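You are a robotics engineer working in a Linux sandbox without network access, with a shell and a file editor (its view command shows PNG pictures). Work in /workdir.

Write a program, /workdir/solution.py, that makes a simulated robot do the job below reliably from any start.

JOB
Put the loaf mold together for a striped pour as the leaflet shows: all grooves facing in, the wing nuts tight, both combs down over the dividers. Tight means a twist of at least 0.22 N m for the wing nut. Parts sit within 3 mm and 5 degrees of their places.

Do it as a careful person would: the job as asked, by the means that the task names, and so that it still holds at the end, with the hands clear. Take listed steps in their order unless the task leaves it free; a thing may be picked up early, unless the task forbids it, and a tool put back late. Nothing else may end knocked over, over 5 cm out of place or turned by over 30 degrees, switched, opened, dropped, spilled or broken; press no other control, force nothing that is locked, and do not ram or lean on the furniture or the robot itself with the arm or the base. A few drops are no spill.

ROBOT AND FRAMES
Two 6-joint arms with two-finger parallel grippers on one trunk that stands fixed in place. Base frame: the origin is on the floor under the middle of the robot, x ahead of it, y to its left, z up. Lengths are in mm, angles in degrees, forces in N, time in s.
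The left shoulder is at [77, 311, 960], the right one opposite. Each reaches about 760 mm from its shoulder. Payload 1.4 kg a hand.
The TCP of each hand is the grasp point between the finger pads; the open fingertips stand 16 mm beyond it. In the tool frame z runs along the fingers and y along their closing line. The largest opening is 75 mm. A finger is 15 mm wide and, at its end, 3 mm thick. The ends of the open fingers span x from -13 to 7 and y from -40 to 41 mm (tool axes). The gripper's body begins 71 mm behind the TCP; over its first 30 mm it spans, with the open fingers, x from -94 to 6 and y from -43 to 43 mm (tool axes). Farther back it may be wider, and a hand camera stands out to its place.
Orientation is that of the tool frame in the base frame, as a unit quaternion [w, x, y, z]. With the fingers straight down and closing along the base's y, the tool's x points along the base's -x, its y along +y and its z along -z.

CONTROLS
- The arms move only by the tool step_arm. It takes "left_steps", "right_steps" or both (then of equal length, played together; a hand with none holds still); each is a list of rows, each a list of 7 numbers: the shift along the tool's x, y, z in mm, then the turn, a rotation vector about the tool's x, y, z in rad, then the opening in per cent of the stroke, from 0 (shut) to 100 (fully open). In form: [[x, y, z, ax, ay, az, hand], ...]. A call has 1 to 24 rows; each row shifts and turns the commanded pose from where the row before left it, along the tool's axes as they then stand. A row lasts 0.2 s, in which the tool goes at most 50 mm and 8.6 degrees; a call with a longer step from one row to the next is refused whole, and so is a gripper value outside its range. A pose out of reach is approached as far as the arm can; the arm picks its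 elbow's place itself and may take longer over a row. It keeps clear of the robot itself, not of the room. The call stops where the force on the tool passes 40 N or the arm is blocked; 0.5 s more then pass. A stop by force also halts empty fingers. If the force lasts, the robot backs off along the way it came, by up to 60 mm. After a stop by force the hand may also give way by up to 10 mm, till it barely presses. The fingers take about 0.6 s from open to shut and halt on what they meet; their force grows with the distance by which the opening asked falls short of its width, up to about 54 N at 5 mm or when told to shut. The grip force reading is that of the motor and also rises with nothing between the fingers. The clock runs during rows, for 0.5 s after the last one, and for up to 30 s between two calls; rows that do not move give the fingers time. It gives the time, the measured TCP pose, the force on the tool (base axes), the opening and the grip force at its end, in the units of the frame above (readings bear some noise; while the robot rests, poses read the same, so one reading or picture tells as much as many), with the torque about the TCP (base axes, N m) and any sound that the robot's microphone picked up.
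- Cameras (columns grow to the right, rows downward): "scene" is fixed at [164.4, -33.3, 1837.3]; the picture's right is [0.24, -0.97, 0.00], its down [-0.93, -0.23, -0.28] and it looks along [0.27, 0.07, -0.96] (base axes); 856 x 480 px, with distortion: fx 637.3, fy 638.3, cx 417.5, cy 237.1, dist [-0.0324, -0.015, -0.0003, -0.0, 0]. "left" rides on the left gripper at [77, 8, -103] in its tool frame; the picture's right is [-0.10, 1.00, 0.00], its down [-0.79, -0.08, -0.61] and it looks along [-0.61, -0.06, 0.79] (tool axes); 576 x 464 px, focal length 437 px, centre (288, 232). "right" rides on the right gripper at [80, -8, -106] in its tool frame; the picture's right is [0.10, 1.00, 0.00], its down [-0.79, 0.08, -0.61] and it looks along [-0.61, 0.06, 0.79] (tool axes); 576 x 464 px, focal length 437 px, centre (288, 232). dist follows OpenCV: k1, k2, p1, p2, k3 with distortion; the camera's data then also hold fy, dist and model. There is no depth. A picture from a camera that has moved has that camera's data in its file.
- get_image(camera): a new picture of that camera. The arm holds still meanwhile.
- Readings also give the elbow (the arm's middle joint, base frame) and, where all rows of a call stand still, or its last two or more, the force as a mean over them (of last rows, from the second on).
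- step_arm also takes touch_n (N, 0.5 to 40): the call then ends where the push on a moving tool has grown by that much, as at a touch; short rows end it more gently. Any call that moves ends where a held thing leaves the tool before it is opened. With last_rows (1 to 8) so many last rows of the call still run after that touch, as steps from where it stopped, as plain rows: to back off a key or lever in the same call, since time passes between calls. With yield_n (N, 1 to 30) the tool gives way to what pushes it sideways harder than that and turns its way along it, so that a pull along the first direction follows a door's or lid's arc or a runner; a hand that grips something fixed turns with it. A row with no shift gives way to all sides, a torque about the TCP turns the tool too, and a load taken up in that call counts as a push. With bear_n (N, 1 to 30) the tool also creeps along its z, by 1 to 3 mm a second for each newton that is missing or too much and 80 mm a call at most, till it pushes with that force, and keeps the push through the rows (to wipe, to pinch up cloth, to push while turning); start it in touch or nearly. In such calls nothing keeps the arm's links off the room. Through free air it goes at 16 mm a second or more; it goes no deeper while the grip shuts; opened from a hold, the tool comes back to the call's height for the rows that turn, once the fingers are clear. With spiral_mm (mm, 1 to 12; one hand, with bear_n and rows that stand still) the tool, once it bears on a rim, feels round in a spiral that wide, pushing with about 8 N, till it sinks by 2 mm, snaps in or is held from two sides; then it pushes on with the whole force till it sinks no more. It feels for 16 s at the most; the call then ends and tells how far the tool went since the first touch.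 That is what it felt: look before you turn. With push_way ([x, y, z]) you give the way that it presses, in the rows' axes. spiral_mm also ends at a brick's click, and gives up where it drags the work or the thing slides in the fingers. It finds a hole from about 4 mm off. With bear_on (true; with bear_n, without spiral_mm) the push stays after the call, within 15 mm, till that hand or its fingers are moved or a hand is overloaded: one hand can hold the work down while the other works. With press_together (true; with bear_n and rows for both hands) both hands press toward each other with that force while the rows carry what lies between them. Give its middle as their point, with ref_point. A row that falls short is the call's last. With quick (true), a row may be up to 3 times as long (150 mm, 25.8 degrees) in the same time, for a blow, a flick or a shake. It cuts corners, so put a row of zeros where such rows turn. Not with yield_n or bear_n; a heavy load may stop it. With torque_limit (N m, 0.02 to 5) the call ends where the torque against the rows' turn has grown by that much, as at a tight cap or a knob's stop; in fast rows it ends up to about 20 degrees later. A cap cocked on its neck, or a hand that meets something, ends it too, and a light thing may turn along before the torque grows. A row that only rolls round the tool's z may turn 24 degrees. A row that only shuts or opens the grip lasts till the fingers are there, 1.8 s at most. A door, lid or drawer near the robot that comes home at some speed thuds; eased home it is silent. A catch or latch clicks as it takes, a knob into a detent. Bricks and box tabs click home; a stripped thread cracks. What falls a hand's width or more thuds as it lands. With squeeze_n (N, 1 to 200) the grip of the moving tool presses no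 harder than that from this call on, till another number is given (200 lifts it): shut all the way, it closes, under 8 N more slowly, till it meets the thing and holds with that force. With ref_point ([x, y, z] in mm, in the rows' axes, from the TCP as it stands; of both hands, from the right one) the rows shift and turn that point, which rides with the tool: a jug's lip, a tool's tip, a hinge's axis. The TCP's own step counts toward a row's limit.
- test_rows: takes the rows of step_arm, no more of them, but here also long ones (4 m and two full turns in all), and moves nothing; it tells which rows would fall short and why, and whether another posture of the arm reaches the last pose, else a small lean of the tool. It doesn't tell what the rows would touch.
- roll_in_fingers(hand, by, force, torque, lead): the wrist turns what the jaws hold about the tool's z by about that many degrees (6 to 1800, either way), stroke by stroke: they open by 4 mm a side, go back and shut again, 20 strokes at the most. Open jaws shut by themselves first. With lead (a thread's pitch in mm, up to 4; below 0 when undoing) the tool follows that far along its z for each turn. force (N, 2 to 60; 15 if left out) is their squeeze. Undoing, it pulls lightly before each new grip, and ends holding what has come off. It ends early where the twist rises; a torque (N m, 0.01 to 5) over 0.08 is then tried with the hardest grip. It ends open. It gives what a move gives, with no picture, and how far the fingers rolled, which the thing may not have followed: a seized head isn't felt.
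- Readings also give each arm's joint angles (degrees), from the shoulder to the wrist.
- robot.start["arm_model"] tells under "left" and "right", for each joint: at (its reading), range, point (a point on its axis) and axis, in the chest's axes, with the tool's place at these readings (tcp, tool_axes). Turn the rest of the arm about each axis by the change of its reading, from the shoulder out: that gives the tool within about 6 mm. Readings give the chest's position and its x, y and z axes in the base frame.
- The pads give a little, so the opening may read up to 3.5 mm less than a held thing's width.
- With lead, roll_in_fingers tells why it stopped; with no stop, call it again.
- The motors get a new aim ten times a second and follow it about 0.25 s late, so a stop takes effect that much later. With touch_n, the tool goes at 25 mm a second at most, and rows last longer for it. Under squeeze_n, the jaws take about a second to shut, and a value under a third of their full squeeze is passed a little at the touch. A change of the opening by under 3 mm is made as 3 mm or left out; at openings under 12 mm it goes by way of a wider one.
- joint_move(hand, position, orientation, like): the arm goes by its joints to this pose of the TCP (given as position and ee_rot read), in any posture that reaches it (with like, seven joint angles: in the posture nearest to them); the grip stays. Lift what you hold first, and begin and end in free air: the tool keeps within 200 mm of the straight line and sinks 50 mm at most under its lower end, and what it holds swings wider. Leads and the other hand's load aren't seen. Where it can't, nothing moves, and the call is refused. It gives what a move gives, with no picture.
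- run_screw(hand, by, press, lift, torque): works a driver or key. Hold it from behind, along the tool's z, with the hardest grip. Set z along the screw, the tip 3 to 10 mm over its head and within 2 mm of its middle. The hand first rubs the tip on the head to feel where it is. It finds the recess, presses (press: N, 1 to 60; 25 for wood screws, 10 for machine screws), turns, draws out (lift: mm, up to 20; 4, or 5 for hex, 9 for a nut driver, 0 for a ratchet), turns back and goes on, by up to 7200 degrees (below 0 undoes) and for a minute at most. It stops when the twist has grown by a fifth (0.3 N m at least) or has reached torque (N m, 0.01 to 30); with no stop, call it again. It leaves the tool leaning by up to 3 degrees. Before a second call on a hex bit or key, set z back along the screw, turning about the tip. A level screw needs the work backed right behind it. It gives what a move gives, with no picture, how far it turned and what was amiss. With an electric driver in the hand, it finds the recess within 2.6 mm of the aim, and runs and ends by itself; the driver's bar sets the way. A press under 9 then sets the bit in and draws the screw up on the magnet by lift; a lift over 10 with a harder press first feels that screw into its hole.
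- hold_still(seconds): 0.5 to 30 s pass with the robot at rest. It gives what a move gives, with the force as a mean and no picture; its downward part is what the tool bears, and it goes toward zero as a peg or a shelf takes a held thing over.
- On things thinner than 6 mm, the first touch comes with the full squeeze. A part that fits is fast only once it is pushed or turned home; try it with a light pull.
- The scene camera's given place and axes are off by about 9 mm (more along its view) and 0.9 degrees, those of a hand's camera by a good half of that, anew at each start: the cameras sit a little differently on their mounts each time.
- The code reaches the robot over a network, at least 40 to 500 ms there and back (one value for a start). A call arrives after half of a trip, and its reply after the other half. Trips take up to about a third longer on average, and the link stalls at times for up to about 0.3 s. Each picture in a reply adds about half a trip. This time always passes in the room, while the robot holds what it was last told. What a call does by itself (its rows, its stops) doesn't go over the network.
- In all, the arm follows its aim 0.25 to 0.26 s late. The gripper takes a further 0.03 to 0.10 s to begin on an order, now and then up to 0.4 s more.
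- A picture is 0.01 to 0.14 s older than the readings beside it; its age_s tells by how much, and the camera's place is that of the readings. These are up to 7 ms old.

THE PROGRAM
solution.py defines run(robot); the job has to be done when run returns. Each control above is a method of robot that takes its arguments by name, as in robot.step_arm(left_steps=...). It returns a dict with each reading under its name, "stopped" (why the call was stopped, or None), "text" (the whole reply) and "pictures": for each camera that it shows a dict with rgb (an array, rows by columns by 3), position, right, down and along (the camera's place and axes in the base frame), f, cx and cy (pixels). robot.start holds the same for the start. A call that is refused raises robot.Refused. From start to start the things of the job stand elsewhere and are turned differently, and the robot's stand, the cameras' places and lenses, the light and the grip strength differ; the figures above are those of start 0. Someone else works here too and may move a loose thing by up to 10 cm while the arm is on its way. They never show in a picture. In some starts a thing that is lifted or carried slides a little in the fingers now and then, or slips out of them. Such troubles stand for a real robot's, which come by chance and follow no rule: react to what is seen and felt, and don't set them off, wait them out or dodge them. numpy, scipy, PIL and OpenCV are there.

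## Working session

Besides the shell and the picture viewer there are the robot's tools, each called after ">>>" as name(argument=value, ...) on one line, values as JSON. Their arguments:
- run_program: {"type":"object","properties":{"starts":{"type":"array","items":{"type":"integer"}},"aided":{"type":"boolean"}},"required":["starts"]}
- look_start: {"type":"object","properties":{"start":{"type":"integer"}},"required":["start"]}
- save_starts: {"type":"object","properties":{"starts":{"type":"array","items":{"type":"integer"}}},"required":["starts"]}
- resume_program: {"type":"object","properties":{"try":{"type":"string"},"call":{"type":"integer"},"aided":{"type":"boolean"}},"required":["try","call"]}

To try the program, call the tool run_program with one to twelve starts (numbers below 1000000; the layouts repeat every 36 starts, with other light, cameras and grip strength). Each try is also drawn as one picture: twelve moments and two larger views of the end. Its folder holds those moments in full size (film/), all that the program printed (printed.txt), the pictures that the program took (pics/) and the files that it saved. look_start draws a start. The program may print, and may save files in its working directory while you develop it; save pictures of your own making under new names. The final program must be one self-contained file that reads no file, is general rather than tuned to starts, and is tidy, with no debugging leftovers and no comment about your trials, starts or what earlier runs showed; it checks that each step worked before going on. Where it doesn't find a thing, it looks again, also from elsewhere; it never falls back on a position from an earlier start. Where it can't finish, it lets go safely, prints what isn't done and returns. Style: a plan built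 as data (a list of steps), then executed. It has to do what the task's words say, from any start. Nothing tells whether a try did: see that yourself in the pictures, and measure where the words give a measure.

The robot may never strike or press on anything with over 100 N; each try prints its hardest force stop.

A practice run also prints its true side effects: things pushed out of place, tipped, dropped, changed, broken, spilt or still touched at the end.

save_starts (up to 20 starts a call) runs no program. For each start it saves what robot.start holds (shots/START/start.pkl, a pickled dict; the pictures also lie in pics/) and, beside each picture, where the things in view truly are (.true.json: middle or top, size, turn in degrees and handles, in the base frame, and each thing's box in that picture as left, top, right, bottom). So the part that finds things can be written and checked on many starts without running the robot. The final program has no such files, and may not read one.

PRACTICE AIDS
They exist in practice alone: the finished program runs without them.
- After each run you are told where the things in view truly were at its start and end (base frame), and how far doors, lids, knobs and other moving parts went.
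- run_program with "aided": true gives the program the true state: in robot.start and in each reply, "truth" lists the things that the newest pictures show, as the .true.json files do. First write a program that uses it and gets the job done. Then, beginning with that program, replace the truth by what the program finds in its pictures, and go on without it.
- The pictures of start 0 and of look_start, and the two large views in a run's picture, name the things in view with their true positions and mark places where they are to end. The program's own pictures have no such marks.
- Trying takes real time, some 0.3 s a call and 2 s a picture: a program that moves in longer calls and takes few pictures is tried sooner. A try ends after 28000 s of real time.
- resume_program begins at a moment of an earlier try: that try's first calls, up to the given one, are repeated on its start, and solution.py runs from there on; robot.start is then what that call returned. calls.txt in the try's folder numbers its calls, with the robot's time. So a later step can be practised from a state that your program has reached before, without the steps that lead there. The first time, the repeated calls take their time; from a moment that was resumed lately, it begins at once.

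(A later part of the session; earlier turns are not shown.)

```bash
cd /workdir && cat src/l_survey.py src/z_job.py
```

```text
# ---------------------------------------------------------------- finding the parts

STOCK = {'base': 1, 'leaflet': 1, 'divider': 3, 'comb': 2, 'plate': 2, 'wall': 2, 'board': 2, 'nut': 4}
FITTED = {seat.kind for seat in SEATS}
CUBE = np.array([[x, y, z] for x in BOTH for y in BOTH for z in BOTH], float)
# Nothing on the table reaches above the first box; the others hold the leaflet and the room's wall until they are seen.
UNSEEN = np.array([[[170, -900, 700], [1200, 900, 870]], [[520, -900, 700], [1200, 900, 1030]], [[-FAR, -900, 0], [1200, -485, 2000]]], float)
# The strips in which the table's right and near edges are looked for.
TABLE_EDGES = np.array([[350, -590, TABLE], [260, -150, TABLE]])[:, None] + CUBE * np.array([[60, 90, 0], [70, 90, 0]])[:, None]
# The share of a thing that a picture has to show, and of that the share in its colour.
SHOWN = {'leaflet': 0.15, 'board': 0.25, 'nut': 0.7}
PRESENT = {'nut': 0.3, 'board': 0.5, 'leaflet': 0.5}
# The share of its outline that has to lie on edges of the picture.
SUPPORT = {'leaflet': 0.6, 'board': 0.75, 'nut': 0.84}
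GUESSES = {'nut': 10, 'divider': 10}
# The area in square millimetres of a patch that is worth a closer look.
PATCH = {'nut': (70, 900), 'base': (4000, 1e6), 'leaflet': (4000, 1e6), 'board': (4000, 1e6), 'wall': (1500, 1e6)}
# So many views of the base show an arm's errors well enough to place other things.
FIXES = 3
WITHIN_REACH = 680.0


def first_doubt(kind, T, scale=1.0):
    """How far a part may be from a guess at it; it may rest on a board or askew on its edge."""
    height, tilt = {'base': (0.3, 0.1), 'board': (0.3, 0.1), 'leaflet': (4, 2), 'nut': (4, 12)}.get(kind, (6, 1.5))
    mm, yaw = (3, 14) if kind == 'nut' else (9, 4)
    if kind in FITTED and np.abs(T[2, 1:3]).max() < 0.99:
        height, tilt = 8, max(tilt, 6)
    return spread([scale * mm, scale * mm, height], [tilt, tilt, math.sqrt(scale) * yaw], frame(T[:3, :3].T, SHAPES[kind].middle))


def confirmed(thing):
    votes = np.atleast_1d(thing.votes)
    return thing.sightings >= 2 and thing.ends.min() > 2 and (len(FLIPS[thing.kind]) == 1 or votes[0] - votes[1:].max() > 6)


def attitudes(kind):
    if kind == 'leaflet':
        return [turn(Z, 180) @ turn(X, -27)]
    return [np.eye(3)] if kind in ('base', 'board') else [np.eye(3), turn(X, 90)]


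def silhouette(view, rows):
    """The pixels that these boxes cover."""
    mask = np.zeros(view.size[::-1], np.uint8)
    for row in rows:
        corners = apply(inv(view.T), row[:3] + (CUBE * row[3:6]) @ row[6:].reshape(3, 3).T)
        if corners[:, 2].min() > 15:
            cv2.fillConvexPoly(mask, cv2.convexHull(view.pixels(corners).round().astype(np.int32)), 1)
    return mask


def cover(view, evidence, R, centres, half):
    """The evidence summed over the picture of a box, for many poses of it."""
    way = np.einsum('nji,nj->ni', R, view.T[:3, 3] - centres)
    area = 4 * half.prod() / half * np.abs(way) / np.linalg.norm(way, axis=1, keepdims=True) ** 3 * view.f.prod()
    k = np.arange(20)
    along, across = (k + 0.5) / 10 - 1, 2 * ((k * 0.382 + 0.2) % 1) - 1
    faces = np.array([[k ** 0, across, along], [along, k ** 0, across], [along, across, k ** 0]]).transpose(0, 2, 1) * half
    local = (faces * np.where(np.eye(3)[:, None], np.sign(way)[:, None, None], 1)).reshape(len(R), -1, 3)
    uv = view.project(centres[:, None] + local @ R.transpose(0, 2, 1))
    return ((lookup(evidence, uv) * view.inside(uv)).reshape(len(R), 3, -1).mean(-1) * area).sum(-1)


def propose(view, evidence, kind, attitude, floor, rng, levels=(0,), tumbled=False):
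    """Scores and poses at which a part covers the most of its colour and leaves the least around it.

    A candidate is a row of x, y, yaw, two tilts and a lift off the floor; the last three are 0 unless it has tumbled."""
    box = SHAPES[kind].boxes[0] if kind == 'base' else SHAPES[kind].bounds
    half, v, u = (box[1] - box[0]) / 2, *np.nonzero(evidence[::2, ::2] > 0.5)
    if len(u) < 12:
        return []
    rim = np.minimum(half[0] / 4, 12 * X + 6 * (np.abs(attitude[2]) < 0.9 + tumbled))
    free = np.array([half[0], half[0], 1.2, 2.0 * tumbled, 1.2 * tumbled, half[0] * tumbled])

    def poses(x):
        R = (Rotation.from_euler('z', x[:, 2:3]) * Rotation.from_rotvec(x[:, 3:] * [1, 1, 0])).as_matrix() @ attitude
        return R, np.column_stack([x[:, :2], floor(x[:, :2]) + np.abs(R[:, 2]) @ half + np.clip(x[:, 5], 0, MOLD[0, 1, 2])])

    def score(x):
        return 2 * cover(view, evidence, *poses(x), half) - cover(view, evidence, *poses(x), half + rim)

    pick, x = rng.integers(len(u), size=4000), rng.normal(0, 0.4, (4000, 6)) * free
    x[:, 2] = rng.uniform(0, math.pi, 4000)
    R = poses(x)[0]
    inside = np.einsum('nij,nj->ni', R, rng.uniform(-0.8, 0.8, (4000, 3)) * half)
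    heights = TABLE + rng.choice(levels, 4000) + np.abs(R[:, 2]) @ half + np.clip(x[:, 5], 0, MOLD[0, 1, 2]) + inside[:, 2]
    x[:, :2] = (view.on_level(2 * np.column_stack([u, v])[pick], heights[:, None]) - inside)[:, :2]
    rounds = [(300, 0.16), (200, 0.1), (120, 0.06), (80, 0.04), (50, 0.025), (30, 0.015)]
    for keep, size in sorted(rounds * (3 if tumbled else 1), reverse=True) + [(GUESSES.get(kind, 4) + 4 * tumbled, 0)]:
        scores = score(x)
        order = np.argsort(-scores)
        cells = np.floor(x[order, :5] / [0.3 * half[0], 0.3 * half[0], 0.3, 0.3, 0.3])
        order = order[np.sort(np.unique(cells, axis=0, return_index=True)[1])][:keep]
        x, scores = x[order], scores[order]
        if size:
            steps = rng.normal(size=(12, len(x), 6)) * free * size * rng.uniform(0.2, 1, (12, len(x), 1))
            x = np.vstack([x, *(x + steps)])
    return [(s, frame(R, centre - R @ box.mean(0))) for s, R, centre in zip(scores, *poses(x)) if s > 0]


def best_of(proposals):
    return [T for score, T in proposals if score > 0.3 * max(s for s, _ in proposals)]


def on_table(xy):
    return np.full(len(xy), TABLE)


class Surveyor(BaseMover):
    """Looks over the table until every part has been found."""

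    def missing(self):
        return [kind for kind, count in STOCK.items() if len(self.all(kind)) < count and not (kind == 'leaflet' and self.surveyed)]

    def robot_mask(self, arm, view):
        own = placed(arm.hull(arm.gap)[:2 * len(FINGER_SLABS) + 1], arm.T)
        return cv2.dilate(silhouette(view, np.vstack([own, self.other(arm).boxes(), placed(STAND, np.eye(4))])), np.ones((7, 7)))

    def mask_of(self, view, things):
        return silhouette(view, np.vstack([NO_BOXES] + [placed(thing.shape.hull, thing.T) for thing in things]))

    def evidence(self, view, hidden, kind):
        """Per pixel, how much speaks for an unknown thing of this kind, and how much against."""
        share, colour = view.share, SHAPES[kind].colour
        ground = share['wood'] + (0 if kind == 'board' else share['blue'])
        own = 1 - ground if kind == 'nut' else share['metal' if colour == 'white' else colour]
        neutral = colour in ('white', 'metal')
        known = [thing for thing in self.things if thing.kind == kind or (thing.kind != 'board' and (neutral or not self.surveyed))]
        taken = hidden | cv2.dilate(self.mask_of(view, known), np.ones((5, 5)))
        if neutral:
            v, u = np.mgrid[:view.size[1], :view.size[0]]
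            taken |= self.table.inset(view.on_level(np.stack([u, v], -1), TABLE)) < 0
        evidence = (own - ground * (0.5 if kind == 'nut' else 1)) * (1 - taken)
        return np.float32(evidence + (self.specks(view) * (1 - hidden) if kind == 'nut' and self.surveyed else 0))

    def specks(self, view):
        """On the white of the mold a nut shows only as a small dark patch."""
        grey, size = view.smooth.mean(-1) + 8, int(14 * view.f[0] / np.linalg.norm(view.T[:3, 3] - self.base.middle)) | 1
        dark = 1 - grey / cv2.morphologyEx(grey, cv2.MORPH_CLOSE, np.ones((size, size)))
        white = self.mask_of(view, [self.base, *self.seated('wall')])
        others = self.mask_of(view, [thing for thing in self.things if thing.shape.colour not in ('white', 'blue')])
        others |= silhouette(view, placed(self.base.shape.hull[1:], self.base.T))
        return (np.clip(dark / 0.25, 0, 1.1) - 0.1) * white * (1 - cv2.dilate(others, np.ones((5, 5))))

    def plausible(self, view, thing, found, solids):
        """The fit pins the thing down, covers its colour, and leaves it clear of everything that it does not fit into."""
        kind, shape, T = thing.kind, thing.shape, found.T
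        doubt = np.linalg.inv(found.information + np.linalg.inv(first_doubt(kind, T)))
        others = [placed(t.shape.hull[:1], t.T) for t in self.things if t is not thing and (t.kind == 'board') == (kind == 'board')]
        colour, shown = presence(view, shape, T, solids)
        over_seat = self.seat_under(kind, T)[0]
        return (found.support > SUPPORT.get(kind, 0.8) and found.surprise < 60 and np.trace(doubt[:3, :3]) < 40
                and shown > (0.12 if over_seat else SHOWN.get(kind, 0.3 if self.surveyed else 0.5)) and colour > PRESENT.get(kind, 0.65)
                and (over_seat or separation(placed(shape.hull[:1], T), np.vstack([NO_BOXES] + others)) > -4))

    def open_seats(self, kind):
        return [seat for seat in SEATS if seat.kind == kind and self.surveyed and not self.occupant(seat)]

    def seat_under(self, kind, T):
        """The open seat that a part at T stands in line with, that seat's pose, and the part's height above it."""
        for seat in self.open_seats(kind):
            for pose in seat.poses:
                off = inv(self.base.T @ pose) @ T
                if np.linalg.norm(off[:2, 3]) < 4 and -THREAD - 2 < off[2, 3] < seat.entry + 2 and apart(off, np.eye(4))[1] < (12 if kind == 'nut' else 5):
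                    return seat, pose, off[2, 3]
        return None, None, math.inf

    def adopt(self, thing):
        """A part that has dropped into an open seat stays there."""
        seat, pose, height = self.seat_under(thing.kind, thing.T)
        if height < 3 and thing.kind == 'nut':
            self.on_stud(thing, seat, heading(thing.T[:3, 0]), min(height, -0.5), spread([0.15, 0.15, 1], [0.3, 0.3, 10]))
        elif height < 3:
            self.settle_in(thing, seat, pose)

    def guesses(self, view, evidence, kind):
        """Poses worth fitting. A part that has gone missing may also be in a seat, on the mold, or lean on something."""
        fallen = self.surveyed and kind in FITTED
        floor, levels = self.floor if kind in FITTED else on_table, (0, BASE_THICK, WALL_TOP) if fallen else (0,)
        guesses = best_of([guess for attitude in attitudes(kind) for guess in propose(view, evidence, kind, attitude, floor, self.rng, levels)])
        if fallen:
            guesses += best_of(propose(view, evidence, kind, turn(X, 90), floor if kind == 'nut' else on_table, self.rng, levels, True))
        flips = FLIPS[kind] + [flipped(kind, X)] * (kind == 'nut')
        seats = [shifted(self.base.T @ pose, height * Z) for seat in self.open_seats(kind) for pose in seat.poses[:12:2]
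                 for height in ((-1, -6) if kind == 'nut' else range(0, int(seat.entry), 14))]
        return seats + [T @ flip for T in guesses for flip in flips if not upright(T) or upright(T @ flip)]

    def detect(self, view, hidden, kind):
        """Add one more thing of this kind if the view shows one."""
        shape, solids, guesses = SHAPES[kind], self.solids(), self.guesses(view, self.evidence(view, hidden, kind), kind)
        thing, fits = self.add(Thing(kind, np.eye(4)), np.eye(6)), []
        for pose in guesses:
            colour, shown = presence(view, shape, pose, solids)
            if shown < (0.1 if self.surveyed and kind != 'nut' else SHOWN.get(kind, 0.4)) or colour < 0.15:
                continue
            self.belief.put(thing, pose, None, first_doubt(kind, pose))
            trace = Trace(view, shape, pose, solids)
            if trace.seen > 18:
                found = self.belief.measure(view, thing, solids, trace)[0]
                if found.seen > 18 and self.plausible(view, thing, found, solids):
                    fits.append((pose, found))
        if not fits:
            self.forget(thing)
            return False
        pose, found = max(fits, key=lambda fit: fit[1].seen * (fit[1].support - 0.6))
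        self.belief.put(thing, pose, None, first_doubt(kind, pose, 15))
        self.belief.measure(view, thing, solids, Trace(view, shape, found.T, solids))[1]()
        self.count_sighting(view, thing)
        note('   found', kind, thing.middle, round(heading(thing.T[:3, 0])), round(thing.T[2, 2], 2), round(found.support, 2), round(found.seen), round(found.surprise))
        return True

    def note_clues(self, view, hidden, covered):
        """Keep the places at which the view shows an unexplained patch in the colour of a missing thing."""
        self.clues = [(kind, point) for kind, point in self.clues
                      if not (view.shows(point, 30) and lookup(covered, view.project(point[None]))[0] == 0)]
        for kind in self.missing():
            mask = cv2.morphologyEx(np.uint8(self.evidence(view, hidden, kind) > 0.5), cv2.MORPH_OPEN, np.ones((5, 5)))
            _, _, stats, centres = cv2.connectedComponentsWithStats(mask)
            points = view.on_level(centres[1:], TABLE + min(40, SHAPES[kind].middle[2]))
            areas = stats[1:, 4] * (np.linalg.norm(points - view.T[:3, 3], axis=1) / view.f[0]) ** 2
            low, high = PATCH.get(kind, (400, 1e6))
            self.clues += [(kind, point) for point, area in zip(points, areas) if low < area < high and self.table.inset(point) > 0
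                           and (kind == 'leaflet' or min(np.linalg.norm((point - shoulder(hand))[:2]) for hand in SIDE) < WITHIN_REACH)]

    def scan(self, arm):
        """Take a picture, drop what it belies and add what is new in it."""
        view = self.picture(arm)
        if len(arm.casts) < 4:
            self.check_mount(arm, view)
        for thing, found in self.regard(view).items():
            if found.good and found.support > SUPPORT.get(thing.kind, 0.8) - 0.1:
                self.count_sighting(view, thing)
                arm.fixes += thing.kind == 'base' and found.seen > 80
            elif found.seen > 20 and thing.sightings < 2:
                thing.misses += 1
            if not thing.parent and (thing.misses >= min(2, thing.sightings) or thing.ends.min() < -2.5):
                note('   dropped', thing.kind, thing.middle)
                self.forget(thing)
        hidden = self.robot_mask(arm, view)
        for kind in STOCK if arm.fixes >= FIXES else ['base']:
            while kind in self.missing() and self.detect(view, hidden, kind):
                pass
        for thing in self.things:
            if not thing.parent and thing.sightings >= 2:
                self.adopt(thing)
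        covered = hidden | self.mask_of(view, [thing for thing in self.things if thing.kind != 'board'])
< truncated lines 250-268 >
...pots) @ weights * self.rng.uniform(0.85, 1), arm, q) for arm in arms or self.arms.values() if not arm.held
                   for point in targets for q in self.viewpoints(arm, point, 3, distance=distance, rise=rise) if np.abs(q - arm.q).max() > 12]
        for _, arm, q in sorted(options, key=lambda option: -option[0])[:6]:
            try:
                self.travel(arm, q, STROKE)
            except NoWay:
                continue
            return arm
        if distance[1] < 560:
            return self.move_to_see(spots, weights, arms, (distance[0], distance[1] + 120), (25, 88))
        for arm in self.arms.values():
            self.park(arm)
        return min((arm for arm in arms or self.arms.values()), key=lambda arm: (bool(arm.held), np.linalg.norm(arm.T[:3, 3] - spots.mean(0))))

    def examine(self, spots, weights=None, **choice):
        arm = self.move_to_see(spots, weights, **choice)
        self.scan(arm)
        return arm

    def examine_part(self, kind, spots):
        note('  examine', kind, spots.mean(0))
        if kind == 'leaflet':
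            self.examine(spots, distance=(380, 560), rise=(30, 70))
        else:
            self.examine(spots, distance={'nut': (190, 330), 'plate': (240, 380), 'comb': (240, 380)}.get(kind, (300, 460)))

    def search(self, kinds=FITTED | {'base', 'board'}, around=None, views=45):
        """Follow clues and look over the table until these kinds are all found and confirmed."""
        x, y = np.meshgrid(np.arange(170, 720, 25), np.arange(-600, 720, 25))
        spots, tried = np.column_stack([x.ravel(), y.ravel(), np.full(x.size, TABLE + 5)]), []
        wanted = np.ones(len(spots)) if around is None else 0.02 + np.exp(-(np.linalg.norm(spots - around, axis=1) / 130) ** 2)
        for count in range(views):
            if not self.surveyed:
                self.unseen = self.unknown[[bool(set(self.missing()) - {'nut', 'leaflet'}), not self.all('leaflet'), True]]
            missing = [kind for kind in self.missing() if kind in kinds]
            doubtful = [thing for thing in self.things if thing.kind in kinds and not thing.parent and not confirmed(thing)]
            clues = [(kind, point) for kind, point in self.clues[::-1] if kind in missing
                     and sum(k == kind and np.linalg.norm(p - point) < 50 for k, p in tried) < 2]
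            if clues and count % 3:
                kind, point = min(clues, key=lambda clue: sum(k == clue[0] for k, _ in tried) + 2 * (clue[0] == 'nut'))
                tried.append((kind, point))
                self.examine_part(kind, point + CUBE * np.array([0.35, 0.35, 0]) * SHAPES[kind].bounds[1, 0] * 2 + 12 * Z)
            elif doubtful and (not missing or count % 3 == 2):
                thing = min(doubtful, key=lambda thing: sum(k is thing for k, _ in tried))
                tried.append((thing, thing.middle))
                self.examine_part(thing.kind, apply(thing.T, thing.shape.corners) + 2 * Z)
            elif missing:
                note('  cover', missing)
                arm = self.examine(spots, wanted * (self.table.inset(spots) > -40))
                wanted *= 1 - 0.75 * self.coverage(arm, arm.q, spots)
            else:
                break
        for thing in self.things:
            self.ground(thing)
        if any(kind in kinds and kind != 'leaflet' for kind in self.missing()):
            raise Trouble('cannot find every ' + ', '.join(kind for kind in self.missing() if kind in kinds))

    def survey(self):
        """Find the base, learn both arms' errors on it, and then find everything else."""
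        self.unseen, self.unknown = placed(UNSEEN, np.eye(4)), placed(UNSEEN, np.eye(4))
        for arm in self.arms.values():
            self.scan(arm)
        for arm in self.arms.values():
            self.park(arm)
        for _ in range(12):
            self.search(['base'], np.array([430, 0, TABLE]))
            arm = min(self.arms.values(), key=lambda arm: arm.fixes)
            if arm.fixes >= FIXES:
                break
            if self.other(arm).T[1, 3] * SIDE[arm.hand] < 250:
                self.park(self.other(arm))
            self.examine(apply(self.base.T, self.base.shape.corners) + 2 * Z, arms=[arm], rise=(45, 88))
        for edge in TABLE_EDGES:
            self.examine(edge, distance=(330, 520), rise=(40, 88))
        self.unknown[1, 0] += self.table.near - 140
        self.search()
        self.search(['leaflet'], np.array([self.table.near + 480, self.base.T[1, 3], TABLE]), 9)
        leaflets = [placed(thing.shape.hull, thing.T) for thing in self.all('leaflet') if confirmed(thing)]
        self.fixtures += leaflets or [self.unknown[1:2]]
        self.unseen, self.surveyed = NO_BOXES, True
        self.mark_clips()


# ---------------------------------------------------------------- the job

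ATTEMPTS = 10
TOLERANCE = 3.0


class Job(Surveyor):
    """The steps of the plan, and getting back on track when one of them goes wrong."""

    def first_of(self, *options):
        """Of (plans, action) pairs, carry out the first that has a plan, with its best one. False if none has."""
        for plans, action in options:
            move = cheapest(plans)
            if move:
                action(move)
                return True
        return False

    def ways_to_free(self, planners):
        return ((planner.sweep() for planner in planners), self.sweep), ((self.make_room(planner.thing) for planner in planners), self.draw)

    def stand_nuts(self, hemmed_in_too):
        """Stand up the nuts, clear of where the mold is going to be."""
        self.site = self.choose_site()[0]
        self.empty_hands()
        for _ in range(16):
            planners = [Planner(self, nut) for nut in self.loose('nut') if not upright(nut.T) and nut.failures < 4]
            if not self.first_of(*[(map(Planner.clear, [planner]), self.shift) for planner in planners],
                                 *self.ways_to_free(planners if hemmed_in_too else [])):
                break
        self.site = None

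    def fit(self, seat):
        """Get a part into this seat, by as many moves as it takes."""
        for _ in range(12):
            self.empty_hands(None if self.occupant(seat) else seat.kind)
            if self.occupant(seat):
                return self.true_up(self.occupant(seat))
            holder = next((arm for arm in self.arms.values() if arm.held), None)
            if holder:
                self.pass_along(holder, seat)
            else:
                self.pick_for(seat)
        raise Trouble(f'no {seat.kind} can be brought to its place')

    def pick_for(self, seat):
        """Take a part that can go to the seat, or else bring one to where it can be taken better."""
        planners = [Planner(self, thing) for thing in self.loose(seat.kind)]
        stands, slab = seat.kind != 'divider', seat.kind != 'nut'
        if not self.first_of(((planner.direct(seat) for planner in planners), self.take),
                             ((planner.regrip(seat) for planner in planners if stands), self.shift),
                             ((planner.take_to_pass_on(seat) for planner in planners if slab), self.take),
                             ((planner.fetch() for planner in planners if stands), self.shift),
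                             *self.ways_to_free(planners)):
            raise Trouble(f'no {seat.kind} can be taken hold of')

    def make_room(self, thing):
        """A move that draws back the nearest of the tall parts beside this one."""
        spot = placed(np.zeros((1, 2, 3)), frame(None, thing.middle))
        gaps = {other: separation(spot, placed(other.shape.hull, other.T), 150) for kind in ('divider', 'plate', 'wall', 'comb')
                for other in self.loose(kind) if other is not thing and upright(other.T) and not other.drawn}
        return next(filter(None, (Planner(self, other).draw_back(thing.middle) for other in sorted(gaps, key=gaps.get) if gaps[other] < 150)), None)

    def pass_along(self, arm, seat):
        """Bring the held part to the seat, or to the other hand, or back to the table."""
        thing = arm.held
        planner, take = Planner(self, thing), arm.taken
        tired = thing.kind == 'nut' and arm.tries >= 2
        move = not tired and planner.into_seat(arm, take.grip, seat)
        arm.tries += 1
        thing.failures += arm.tries > 1
        if move:
            return (self.start_nut if thing.kind == 'nut' else self.insert)(move, seat)
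        move = thing.kind != 'divider' and take.grip.on_top and planner.regrip(seat, [take])
        if move:
            return self.put_down(move)
        move = thing.kind != 'nut' and planner.pass_on(take, seat)
        return self.hand_over(move) if move else self.set_aside(arm)

    def error(self, thing):
        """By how many millimetres a fitted part is off its place."""
        return float(np.linalg.norm(apply(thing.local, thing.shape.middle) - apply(thing.nominal, thing.shape.middle)))

    def true_up(self, thing):
        """Take a fitted part again and centre it, if it sits near the end of what is allowed."""
        for _ in range(0 if thing.kind == 'nut' else 2):
            move = self.error(thing) > 0.75 * TOLERANCE and cheapest(Planner(self, thing).takes)
            if move:
                seat, pose, self.watched = thing.seat, thing.nominal, False
                self.grasp(move.arm, thing, move.grip)
                self.leave_in(move.arm, seat, pose)

    def fasten(self, seat):
        self.fit(seat)
        self.tighten(seat)

    def check(self):
        """Look at the finished mold from several sides."""
        parts = [thing for thing in self.things if thing.seat and thing.kind != 'nut']
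        for thing in parts:
            self.belief.loosen(thing, spread(0.7, 0.3))
        for arm in list(self.arms.values()) * 2:
            self.park(self.other(arm))
            self.examine(apply(self.base.T, MOLD[0, 1] * (CUBE * [1, 1, 0] + Z)), arms=[arm], distance=(250, 380), rise=(45, 88))
        note('ERRORS', {t.seat.name: round(self.error(t), 1) for t in parts})
        for seat in SEATS:
            thing = self.occupant(seat)
            if thing is None or thing.misses > 2:
                raise Trouble(f'{seat.name} is not seen in its place')
            if seat.kind != 'nut' and self.error(thing) > TOLERANCE:
                if seat.kind != 'wall':
                    self.true_up(thing)
                raise Trouble(f'{seat.name} is off its place')

    def withdraw(self):
        for arm in self.arms.values():
            self.back_off(arm)
        for arm in self.arms.values():
            self.park(arm)

    def back_off(self, arm):
        """Get the hand, and what it holds, out into free air."""
        self.go({arm: [arm.q]}, free=False)
        if not arm.held and arm.opening < arm.gap + 3:
            self.fingers(arm, min(STROKE, arm.gap + 14), squeeze_n=200)
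        for _ in range(4):
            if self.space(arm).room(arm.q, arm.gap, arm.load) > 12:
                break
            self.rise(arm, 30, 8.0)

    def recover(self, trouble):
        """Back off, and find again whatever is not where it was believed to be."""
        lost = [thing for thing in self.things if thing.misses >= 3 and (not thing.parent or thing.kind == 'nut' and not thing.held)]
        if isinstance(trouble, Lost) and trouble.thing in self.things and trouble.thing not in lost:
            lost.append(trouble.thing)
        if trouble is None and not lost:
            return
        note('RECOVER', trouble, [thing.kind for thing in lost])
        for arm in self.arms.values():
            self.back_off(arm)
            if arm.held:
                self.check_grip(arm)
        around = lost[0].middle if lost else None
        for thing in lost:
            if thing.kind == 'base':
                self.relocate_base()
            else:
                self.forget(thing)
        if self.surveyed:
            self.search(around=around)
            self.mark_clips()

    def relocate_base(self):
        """Find the base, with all that is on it, within a hand's width of where it was."""
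        base, start = self.base, self.base.T
        guesses = [shifted(start, (x, y, 0)) for x in range(-90, 91, 45) for y in range(-90, 91, 45)]
        for _ in range(5):
            arm = self.move_to_see(apply(start, base.shape.corners * [1.3, 1.6, 0]), distance=(380, 480), rise=(55, 88))
            view, fits = self.picture(arm), []
            for T in guesses:
                self.belief.put(base, T, None, first_doubt('base', T, 2.5))
                solids = self.solids(base)
                trace = Trace(view, base.shape, T, solids)
                if trace.seen > 30:
                    fits.append((T, self.belief.measure(view, base, solids, trace)[0]))
            fits = [fit for fit in fits if fit[1].support > 0.8 and fit[1].seen > 50]
            T, found = max(fits, key=lambda fit: fit[1].seen * (fit[1].support - 0.6), default=(start, None))
            self.belief.put(base, T, None, first_doubt('base', T, 15 if found else 0.3))
            if found:
                solids = self.solids(base)
                self.belief.measure(view, base, solids, Trace(view, base.shape, found.T, solids))[1]()
                return
        raise Lost(base)

    def attempt(self, action, *arguments):
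        """Carry out one step of the plan. Gives None, or the trouble that could not be overcome."""
        trouble = None
        for _ in range(ATTEMPTS):
            try:
                self.recover(trouble)
                return action(self, *arguments)
            except (Trouble, self.robot.Refused) as error:
                trouble = error
                note('TROUBLE', error)
        return trouble

    def give_up(self):
        for arm in self.arms.values():
            if arm.held and self.attempt(lambda job: arm.held and job.set_aside(arm)):
                self.fingers(arm, STROKE)
        self.attempt(Job.withdraw)


PLAN = [('find the parts', Job.survey),
        ('stand up the wing nuts', Job.stand_nuts, False),
        ('draw the base within reach', Job.place_base),
        ('stand up the remaining wing nuts', Job.stand_nuts, True),
        *[(f'fit {seat.name}', Job.fit, seat) for seat in WALL_SEATS + PLATE_SEATS],
        *[step for seat in NUT_SEATS for step in ((f'start {seat.name}', Job.fit, seat), (f'tighten {seat.name}', Job.fasten, seat))],
        *[(f'fit {seat.name}', Job.fit, seat) for seat in DIVIDER_SEATS + COMB_SEATS],
        ('check the mold', Job.check),
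        ('take the hands away', Job.withdraw)]


def run(robot):
    job = Job(robot)
    for index, (_, action, *arguments) in enumerate(PLAN):
        trouble = job.attempt(action, *arguments)
        if trouble:
            job.give_up()
            print(f'Stopped because {trouble}. Not done: ' + ', '.join(step[0] for step in PLAN[index:]))
            return
    print('The mold is together.')
```

```bash
cd /workdir && sed -n 245,272p src/l_survey.py; cat src/g_plan.py
```

```text
                pass
        for thing in self.things:
            if not thing.parent and thing.sightings >= 2:
                self.adopt(thing)
        covered = hidden | self.mask_of(view, [thing for thing in self.things if thing.kind != 'board'])
        self.table.add(view, (4.0 if arm.fixes >= FIXES else 0.3) * (1 - covered))
        self.note_clues(view, hidden, covered)

    def coverage(self, arm, q, spots):
        """How well the arm's camera would show each spot from these joint readings."""
        T = arm.tool.place(q)
        arm.lens.camera = Thing('camera', T @ arm.camera.local)
        eye = arm.lens.T[:3, 3]
        solids = [(gripper_shape(STROKE), T), (gripper_shape(STROKE), self.other(arm).T)] + [(t.shape, t.T) for t in self.things if t.kind != 'board']
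        shown = arm.lens.shows(spots, 20) & ~sight(spots, eye, solids)[0]
        return shown * np.minimum(1, (440 / np.linalg.norm(spots - eye, axis=1)) ** 3)

    def move_to_see(self, spots, weights=None, arms=None, distance=(330, 460), rise=(50, 88)):
        """Take a free hand to a new place that shows the most of these spots. Gives its arm."""
        if weights is None:
            targets, weights = [spots.mean(0)] * 6, np.ones(len(spots))
        else:
            targets = spots[self.rng.choice(len(spots), 6, p=weights ** 3 / (weights ** 3).sum())]
        options = [(self.coverage(arm, q, spots) @ weights * self.rng.uniform(0.85, 1), arm, q) for arm in arms or self.arms.values() if not arm.held
                   for point in targets for q in self.viewpoints(arm, point, 3, distance=distance, rise=rise) if np.abs(q - arm.q).max() > 12]
        for _, arm, q in sorted(options, key=lambda option: -option[0])[:6]:
            try:
                self.travel(arm, q, STROKE)


# ---------------------------------------------------------------- where the parts belong

class Seat:
    """A part's place on the base. The part starts to engage `entry` mm above it, in the parts of kind `guide`."""

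    def __init__(self, name, kind, place, yaws, entry, guide=None):
        self.name, self.kind, self.entry, self.guide = name, kind, entry, guide
        self.poses = [frame(turn(Z, yaw), place) for yaw in yaws]
        self.place = np.array(place, float)


WALL_TOP = BASE_THICK + WALL_HIGH
WALL_SEATS = [Seat(f'long wall {n + 1}', 'wall', (0, j * STUD_Y, BASE_THICK), [90 - 90 * j], STUD_TOP - BASE_THICK)
              for n, j in enumerate(BOTH)]
PLATE_SEATS = [Seat(f'end plate {n + 1}', 'plate', (i * GROOVE_X, 0, BASE_THICK), [-90 * i], WALL_HIGH, 'wall')
               for n, i in enumerate(BOTH)]
NUT_SEATS = [Seat(f'wing nut {n + 1}', 'nut', (i * STUD_X, j * STUD_Y, STUD_TOP), range(0, 360, 15), 0)
             for n, (i, j) in enumerate([(-1, -1), (1, 1), (-1, 1), (1, -1)])]
DIVIDER_SEATS = [Seat(f'divider {n + 1}', 'divider', (0, k * LANE, BASE_THICK), [0, 180], WALL_HIGH, 'plate')
                 for n, k in enumerate((0, -1, 1))]
COMB_SEATS = [Seat(f'comb {n + 1}', 'comb', (i * NOTCH_X, 0, WALL_TOP - NOTCH_DEEP), [90, -90], 23, 'wall')
              for n, i in enumerate(BOTH)]
SEATS = WALL_SEATS + PLATE_SEATS + NUT_SEATS + DIVIDER_SEATS + COMB_SEATS
MOLD = np.array([[[-127, -74, 0], [127, 74, 112]]], float)


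# ---------------------------------------------------------------- ways to hold a part

FINGERTIP = np.array([[6.7, 0, TIP], [-4.5, 0, TIP], [-9.0, 0, 10.0]])
GRIP_DEPTH = {'wall': 28.0, 'plate': 26.0, 'divider': 24.0, 'comb': 11.5}
WING_SPAN, WING_TIPS = 35.0, np.array([0, 0, 13.5])
NUT_PAD = np.array([0.8, 0, 9])
LEANS, ROUGH_LEANS = range(-52, 53, 4), range(-56, 57, 7)
LIFT, SWEEP_OPENING = 35.0, 9.0


def stations(start, goal, step):
    mm, degrees = apart(start, goal)
    count = max(1, math.ceil((mm + 2.5 * degrees) / step))
    return [between(start, goal, k / count) for k in range(count + 1)]


def upright(T):
    return T[2, 2] > 0.8


def pinch(point, down, across, lean, depth, pad, cant=0):
    """The tool frame that has the pad's point `pad` on the line down through `point`, and its tips `depth` below."""
    R = turn(np.cross(across, down), cant) @ turn(across, lean) @ axes_zy(down, across)
    T = frame(R, point - R @ pad)
    return shifted(T, down * (depth - ((apply(T, FINGERTIP) - point) @ down).max()))


class Grip:
    """The tool's frame in a part's frame, the way along which it comes in, and the width between the pads."""

    def __init__(self, local, way, width, cost=0.0, margin=13.0):
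        self.local, self.way, self.width, self.cost = local, way, width, cost
        self.opening, self.steepness = min(STROKE, width + margin), -local[2, 2]
        self.on_top = way[2] < -0.99

    def at(self, T, back=0.0):
        """The tool's frame for a part at T, this far before it gets there."""
        return T @ shifted(self.local, -back * self.way)


def nut_holds(down, rough):
    """By the wing tips, or roughly by the hub's two ends."""
    holds, depth = [], min(10, (SHAPES['nut'].lowest(down) - WING_TIPS) @ down - 0.1)
    for cant in (-30, -20, -10, 0, 10, 20, 30) if rough else (0,):
        dip = abs(math.sin(math.radians(cant)))
        holds.append((WING_TIPS, down, unit(X - down * down[0]), depth - 17.5 * dip, NUT_PAD, cant, WING_SPAN, abs(cant) / 6))
        if rough and abs(down[2]) < 0.6:
            holds.append((5.6 * Z, down, unit(Z - down * down[2]), -1 - 3 * dip, NUT_PAD, cant, 11.5, 1 + abs(cant) / 6))
    return holds


def slab_holds(kind, down, rough):
    """By the two faces at the top; if the part has fallen over, also at its other edges or across its height."""
    length, thickness, height = np.diff(SHAPES[kind].bounds, axis=0)[0]
    shifts, depth = length * np.array([-0.3, -0.15, 0, 0.15, 0.3] if rough else [0]), GRIP_DEPTH[kind]
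    holds = [([x, 0, height], -Z, Y, depth, thickness, abs(x) / 10) for x in shifts]
    if rough and down[2] > -0.95:
        side = math.copysign(1, down[1])
        holds += [([x, 0, z], way, Y, 12.0, thickness, 2 + abs(x) / 10) for x in shifts for z, way in ((height, -Z), (0, Z))]
        holds += [([s * length / 2, 0, z * height], -s * X, Y, 16.0, thickness, length / 25) for s in BOTH for z in (0.2, 0.5, 0.8)]
        holds += [([x, -side * thickness / 2, height / 2], side * Y, Z, deep, height, cost + abs(x) / 25)
                  for x in shifts for deep, cost in ((thickness - 1.5, 0), (0.6 * thickness, 2))]
    return [(point, way, across, deep, [-0.2 * deep, 0, TIP - 0.6 * deep], 0, width, cost)
            for point, way, across, deep, width, cost in holds if way @ down > -0.2 and width < STROKE]


def grips(kind, T, rough=False):
    """The ways to take hold of a part that rests at T; `rough` ones are second best."""
    down = -T[2, :3]
    holds = nut_holds(down, rough) if kind == 'nut' else slab_holds(kind, down, rough)
    found = [Grip(pinch(np.array(point), way, flip * across, lean, depth, pad, cant), way, width, cost + (lean / 35) ** 2)
             for point, way, across, depth, pad, cant, width, cost in holds for lean in (ROUGH_LEANS if rough else LEANS) for flip in BOTH]
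    own = placed(SHAPES[kind].hull, np.eye(4))
    palm = gripper_shape(STROKE, np.array([80.0, 0, -106])).hull[2 * len(FINGER_SLABS):]
    return [grip for grip in found if separation(placed(palm, grip.local), own) > 4]


def strain(space, T, opening, rise, way=-Z):
    """How awkward it is to bring the tool to T over this last stretch of its way; infinite if it cannot be done."""
    tool = space.arm.tool
    q = tool.solve(T)
    spare = slack(q)
    if spare > 4:
        top = tool.solve(shifted(T, -rise * way))
        spare = min(spare, slack(top))
    if spare <= 4:
        return math.inf
    room = space.room(q, opening, None, 12)
    if room < 3 or space.room(top, opening, None, 12) < 6:
        return math.inf
    return 20 / spare + 12 / room


class Move:
    """One arm takes a part with one grip and lets it go at `pose`, from where it comes to `rest`."""

    def __init__(self, cost, arm, thing, grip, pose, rest=None):
        self.cost, self.arm, self.thing, self.grip, self.pose, self.rest = cost, arm, thing, grip, pose, rest


def cheapest(moves):
    return min((move for move in moves if move and move.cost < math.inf), key=lambda move: move.cost, default=None)


class Planner:
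    """Finds how a part gets to its seat: at once, or by way of places where it is set down and taken anew."""

    def __init__(self, cell, thing):
        self.cell, self.thing, self.kind = cell, thing, thing.kind
        self.spaces = {arm: cell.space(arm, [thing], alone=True).grazing() for arm in cell.arms.values()}
        mold = placed(MOLD, cell.base.T if cell.site is None else cell.site)
        self.later = {arm: Space(arm, np.vstack([space.obstacles, mold])) for arm, space in self.spaces.items()}
        self.obstacles = np.vstack([cell.obstacles([thing]), mold] + cell.swept())
        self.takes = self.ways_to_take(grips(self.kind, thing.T))

    def strain_at(self, arm, grip, T, rise=LIFT, way=-Z):
        return strain(self.spaces[arm], grip.at(T), grip.opening, rise, way)

    def coming_in(self, arm, grip, T):
        return self.strain_at(arm, grip, T, LIFT, T[:3, :3] @ grip.way)

    def whim(self):
        """After a failure, other choices get their chance."""
        return self.cell.rng.uniform(0, self.thing.failures)

    def ways_to_take(self, choice):
        T = self.thing.T
        moves = [Move(grip.cost + self.coming_in(arm, grip, T) + self.whim(), arm, self.thing, grip, T) for arm in self.spaces for grip in choice]
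        return sorted((move for move in moves if move.cost < math.inf), key=lambda move: move.cost)

    def into_seat(self, arm, grip, seat, cost=0.0):
        """The easiest of a seat's poses for this grip; that pose is given in the base's frame."""
        fit = grip.steepness > 0.78 and grip.width == WING_SPAN if self.kind == 'nut' else grip.steepness > 0.65 and grip.on_top
        cost += 4 * (1 - grip.steepness)
        return cheapest(Move(cost + self.strain_at(arm, grip, self.cell.base.T @ pose, seat.entry + 15) + self.whim(), arm, self.thing, grip, pose)
                        for pose in seat.poses if fit)

    def direct(self, seat):
        return cheapest(self.into_seat(take.arm, take.grip, seat, take.cost) for take in self.takes)

    def free_place(self, attitude):
        """A random pose in this attitude on the table or on a board, and a cost for its nearness to things; or None."""
        table, shape, rng = self.cell.table, SHAPES[self.kind], self.cell.rng
        T = frame(turn(Z, rng.uniform(0, 360)) @ attitude, [*rng.uniform([max(table.near, 230), max(table.right, -520)], [600, 560]), 0])
        corners = apply(T, shape.corners)
        inset = table.inset(corners).min()
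        if inset < (30 if self.kind == 'nut' else 8):
            return None
        floor = TABLE + BOARD_THICK * any((np.abs(apply(inv(board.T), corners)[:, :2]) < board.shape.bounds[1, :2] - 6).all()
                                         for board in self.cell.all('board'))
        T[2, 3] = floor - apply(T, shape.lowest(-T[2, :3]))[2]
        room = separation(placed(shape.hull, T), self.obstacles[tops(self.obstacles) > floor + 4])
        return None if room < 14 else (T, 25 / room + max(0, 90 - inset) / 30 + np.linalg.norm(T[:2, 3] - self.cell.base.T[:2, 3]) / 400)

    def set_down(self, take, rest):
        """The cheapest way to leave the part at `rest`. A nut that is let go tipped falls upright."""
        moves, floor = [], apply(rest, self.thing.shape.lowest(-rest[2, :3]))[2]
        for tip in (-28, -18, 0, 18, 28) if self.kind == 'nut' and upright(rest) and not upright(take.pose) else (0,):
            pose = shifted(rest @ frame(turn(X, tip)), HUB_RADIUS * abs(math.sin(math.radians(tip))) * Z)
            tips = apply(take.grip.at(pose), np.vstack([FINGERTIP + s * take.grip.opening / 2 * Y for s in BOTH]))
            drop, steepness = max(0, floor - tips[:, 2].min()), -take.grip.at(pose)[2, 2]
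            if steepness > 0.68 and drop < 12:
                pose = shifted(pose, drop * Z)
                cost = take.cost + (tip / 22) ** 2 + 3 * (1 - steepness) + drop + self.strain_at(take.arm, take.grip, pose)
                moves.append(Move(cost, take.arm, self.thing, take.grip, pose, rest))
        return cheapest(moves)

    def to_table(self, takes, attitude, onward):
        """The best move to a free place at which one of the `onward` moves can take over."""
        moves = []
        for count in range(15000 if takes and onward else 0):
            rest, cost = self.free_place(attitude) or (None, math.inf)
            cost += first_finite(move.cost + strain(self.later[move.arm], rest @ move.grip.local, move.grip.opening, LIFT)
                                 for move in onward if rest is not None)
            move = cost < math.inf and next(filter(None, (self.set_down(take, rest) for take in takes)), None)
            if move:
                move.cost += cost
                moves.append(move)
            if len(moves) * (1 + count / 1500) > 30:
                break
        return cheapest(moves)

    def regrip(self, seat, takes=None):
        """Stand the part where it can be taken to its seat from."""
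        onward = [self.into_seat(arm, grip, seat, grip.cost) for arm in self.spaces for grip in grips(self.kind, np.eye(4))[::3]]
        takes = [take for take in takes or self.takes if take.grip.steepness > 0.25]
        return self.to_table(takes, np.eye(3), sorted(filter(None, onward), key=lambda move: move.cost))

    def stand(self, takes):
        """Stand the part at an open place."""
        onward = [Move(grip.cost, arm, self.thing, grip, None) for arm in self.spaces for grip in grips(self.kind, np.eye(4)) if grip.cost < 0.25]
        return self.to_table([take for take in takes if take.grip.steepness > 0.25], np.eye(3), onward)

    def clear(self):
        """Move the part out of the way, if possible so that it stands ready."""
        return self.stand(self.takes) or self.fetch()

    def rough_takes(self):
        return self.ways_to_take(grips(self.kind, self.thing.T, rough=True))

    def fetch(self):
        """Bring the part, held anyhow, to an open place where it is easy to take."""
        return self.lay(self.rough_takes()[:25], np.eye(3) if upright(self.thing.T) else turn(X, math.copysign(90, self.thing.T[2, 1])))

    def lay(self, takes, attitude):
        choice = [grip for grip in grips(self.kind, frame(attitude), self.kind != 'nut') if grip.cost < 1.7 and (self.kind != 'nut' or grip.steepness > 0.5)]
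        onward = [Move(grip.cost, arm, self.thing, grip, None) for arm in self.spaces for grip in choice]
        return self.to_table(takes, attitude, sorted(onward, key=lambda move: move.cost))

    def pass_on(self, take, seat):
        """Where in the air, and how, the other hand takes the part by its top from the hand that has it."""
        giver, taker, rng, moves = take.arm, self.cell.other(take.arm), self.cell.rng, []
        hand = np.vstack([placed(giver.hull(take.grip.opening), take.grip.at(np.eye(4), back)) for back in (0, 20)])
        choice = [grip for grip in grips(self.kind, np.eye(4), rough=True) if grip.steepness > 0.8
                  and all(separation(placed(taker.hull(grip.opening), grip.at(np.eye(4), back)), hand) > 7 for back in (0, 25, 50))]
        costs = [grip.cost + getattr(self.into_seat(taker, grip, seat), 'cost', 12) for grip in choice]
        for k in np.argsort(costs)[rng.integers(min(10, len(choice)), size=1200)] if choice else ():
            a, b = take.grip.local[:3, 2], choice[k].local[:3, 2]
            apart_from = unit(a - b + rng.normal(0, 0.05, 3))
            R = rot(rng.normal(0, [0.3, 0.4, 0.6])) @ axes_zy(SIDE[giver.hand] * Y, -Z) @ axes_zy(apart_from, a + b + rng.normal(0, 0.1, 3)).T
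            T = frame(R, rng.uniform([280, -160, TABLE + 100], [520, 160, TABLE + 280]) - R @ self.thing.shape.middle)
            cost = take.cost + costs[k] + (T[2, 3] - TABLE) / 150 + self.coming_in(giver, take.grip, T)
            cost += self.coming_in(taker, choice[k], T) if cost < math.inf else 0
            if cost < math.inf and separation(placed(self.thing.shape.hull, T), self.obstacles) > 30:
                qa, qb = giver.tool.solve(take.grip.at(T)), taker.tool.solve(choice[k].at(T))
                if min(separation(links(giver.hand, qa), taker.boxes(qb)), separation(links(taker.hand, qb), giver.boxes(qa))) > 20:
                    moves.append(Move(cost, taker, self.thing, choice[k], T))
            if len(moves) == 30:
                break
        return cheapest(moves)

    def take_to_pass_on(self, seat):
        """A rough hold from which the part gets to its seat, if need be by way of the other hand."""
        takes = self.rough_takes()
        direct = [(self.into_seat(take.arm, take.grip, seat, take.cost), take) for take in takes[:40]]
        options = [pair for pair in direct if pair[0]] or [(self.pass_on(take, seat), take) for take in takes[:8] + takes[8:64:7]]
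        return min((pair for pair in options if pair[0]), key=lambda pair: pair[0].cost, default=(None, None))[1]

    def draw_back(self, point):
        """Slide the standing part along its length, away from a point, until only one of its clips holds it."""
        T, own = self.thing.T, self.thing.shape.hull + [[0, -4, 6], [0, 4, 0]]
        way = T[:3, 0] * np.sign((T[:3, 3] - point) @ T[:3, 0])
        others = np.vstack([placed(thing.shape.hull, thing.T) for thing in self.cell.things if thing is not self.thing])
        for stroke in (74, 60, 45):
            rest = shifted(T, stroke * way)
            if separation(placed(own, rest), others) > 0:
                move = cheapest(Move(take.cost + self.strain_at(take.arm, take.grip, rest), take.arm, self.thing, take.grip, rest, rest)
                                for take in self.takes)
                if move:
                    return move
        return None

    def awkwardness(self, point):
        """How hemmed in, or how far out of reach, a part would be at this point."""
        dot, tall = placed(np.zeros((1, 2, 3)), frame(None, point + 60 * Z)), self.obstacles[tops(self.obstacles) > point[2] + 25]
        far = min(np.linalg.norm((point - shoulder(hand))[:2]) for hand in SIDE)
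        return (110 - separation(dot, tall, 110)) / 10 + max(0, far - 450) / 10 + max(0, 60 - self.cell.table.inset(point)) / 10

    def sweep(self):
        """A stroke of the fingertips that slides the part to where it is easier to get at. The move's pose is the tool's last."""
        thing, rng, moves = self.thing, self.cell.rng, []
        own, floor = placed(thing.shape.hull, thing.T), self.cell.floor(thing.middle[None, :2])[0]
        others = self.cell.obstacles([thing])
        others = others[tops(others) > floor + 4]
        # A nut may spin as it is pushed, so it is its middle that keeps a wing's length from other things.
        body, clear = (thing.shape.middle + np.zeros((1, 2, 3)), 24) if self.kind == 'nut' else (thing.shape.hull, 6)
        room, inset = min(clear, separation(placed(body, thing.T), others)), min(70, self.cell.table.inset(thing.middle))
        for _ in range(4000):
            bearing = rng.uniform(0, 360) if self.kind == 'nut' else heading(thing.T[:3, 0]) + 90 * rng.integers(4)
            arm, stroke = list(self.spaces)[rng.integers(2)], level(bearing) * rng.uniform(20, 80)
            way = stations(thing.T, shifted(thing.T, stroke), 10.0)
            if self.cell.table.inset(thing.middle + stroke) < inset or any(separation(placed(body, T), others) < room - 1 for T in way):
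                continue
            R = turn(level(rng.uniform(0, 360)), rng.uniform(0, 62)) @ turn(Z, rng.uniform(0, 360)) @ TOOL_DOWN
            tips = np.vstack([FINGERTIP + s * (SWEEP_OPENING / 2 + 3) * Y for s in BOTH]) @ R.T
            T = frame(R, [*(thing.middle - tips.mean(0))[:2], floor + min(3.0, thing.shape.bounds[1, 1] - 1.5) - tips[:, 2].min()])
            if slack(arm.tool.solve(T)) < 0:
                continue
            first = next(pose for pose in (shifted(T, -back * level(bearing)) for back in range(12, 400, 4))
                         if separation(placed(arm.hull(SWEEP_OPENING), pose), own) > 4)
            last = shifted(first, stroke + 4 * level(bearing))
            cost = self.awkwardness(thing.middle + stroke) + self.whim() + apart(first, T)[0] / 15
            for share in (0, 1, 0.5, 0.25, 0.75):
                cost += strain(self.spaces[arm], between(first, last, share), SWEEP_OPENING, LIFT) / 5 if cost < math.inf else 0
            if cost < math.inf:
                moves.append(Move(cost, arm, thing, Grip(inv(thing.T) @ first, -thing.T[2, :3], SWEEP_OPENING, margin=0), last, way[-1]))
            if len(moves) == 60:
                break
        return cheapest(moves)


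def first_finite(costs):
    return next((cost for cost in costs if cost < math.inf), math.inf)
```

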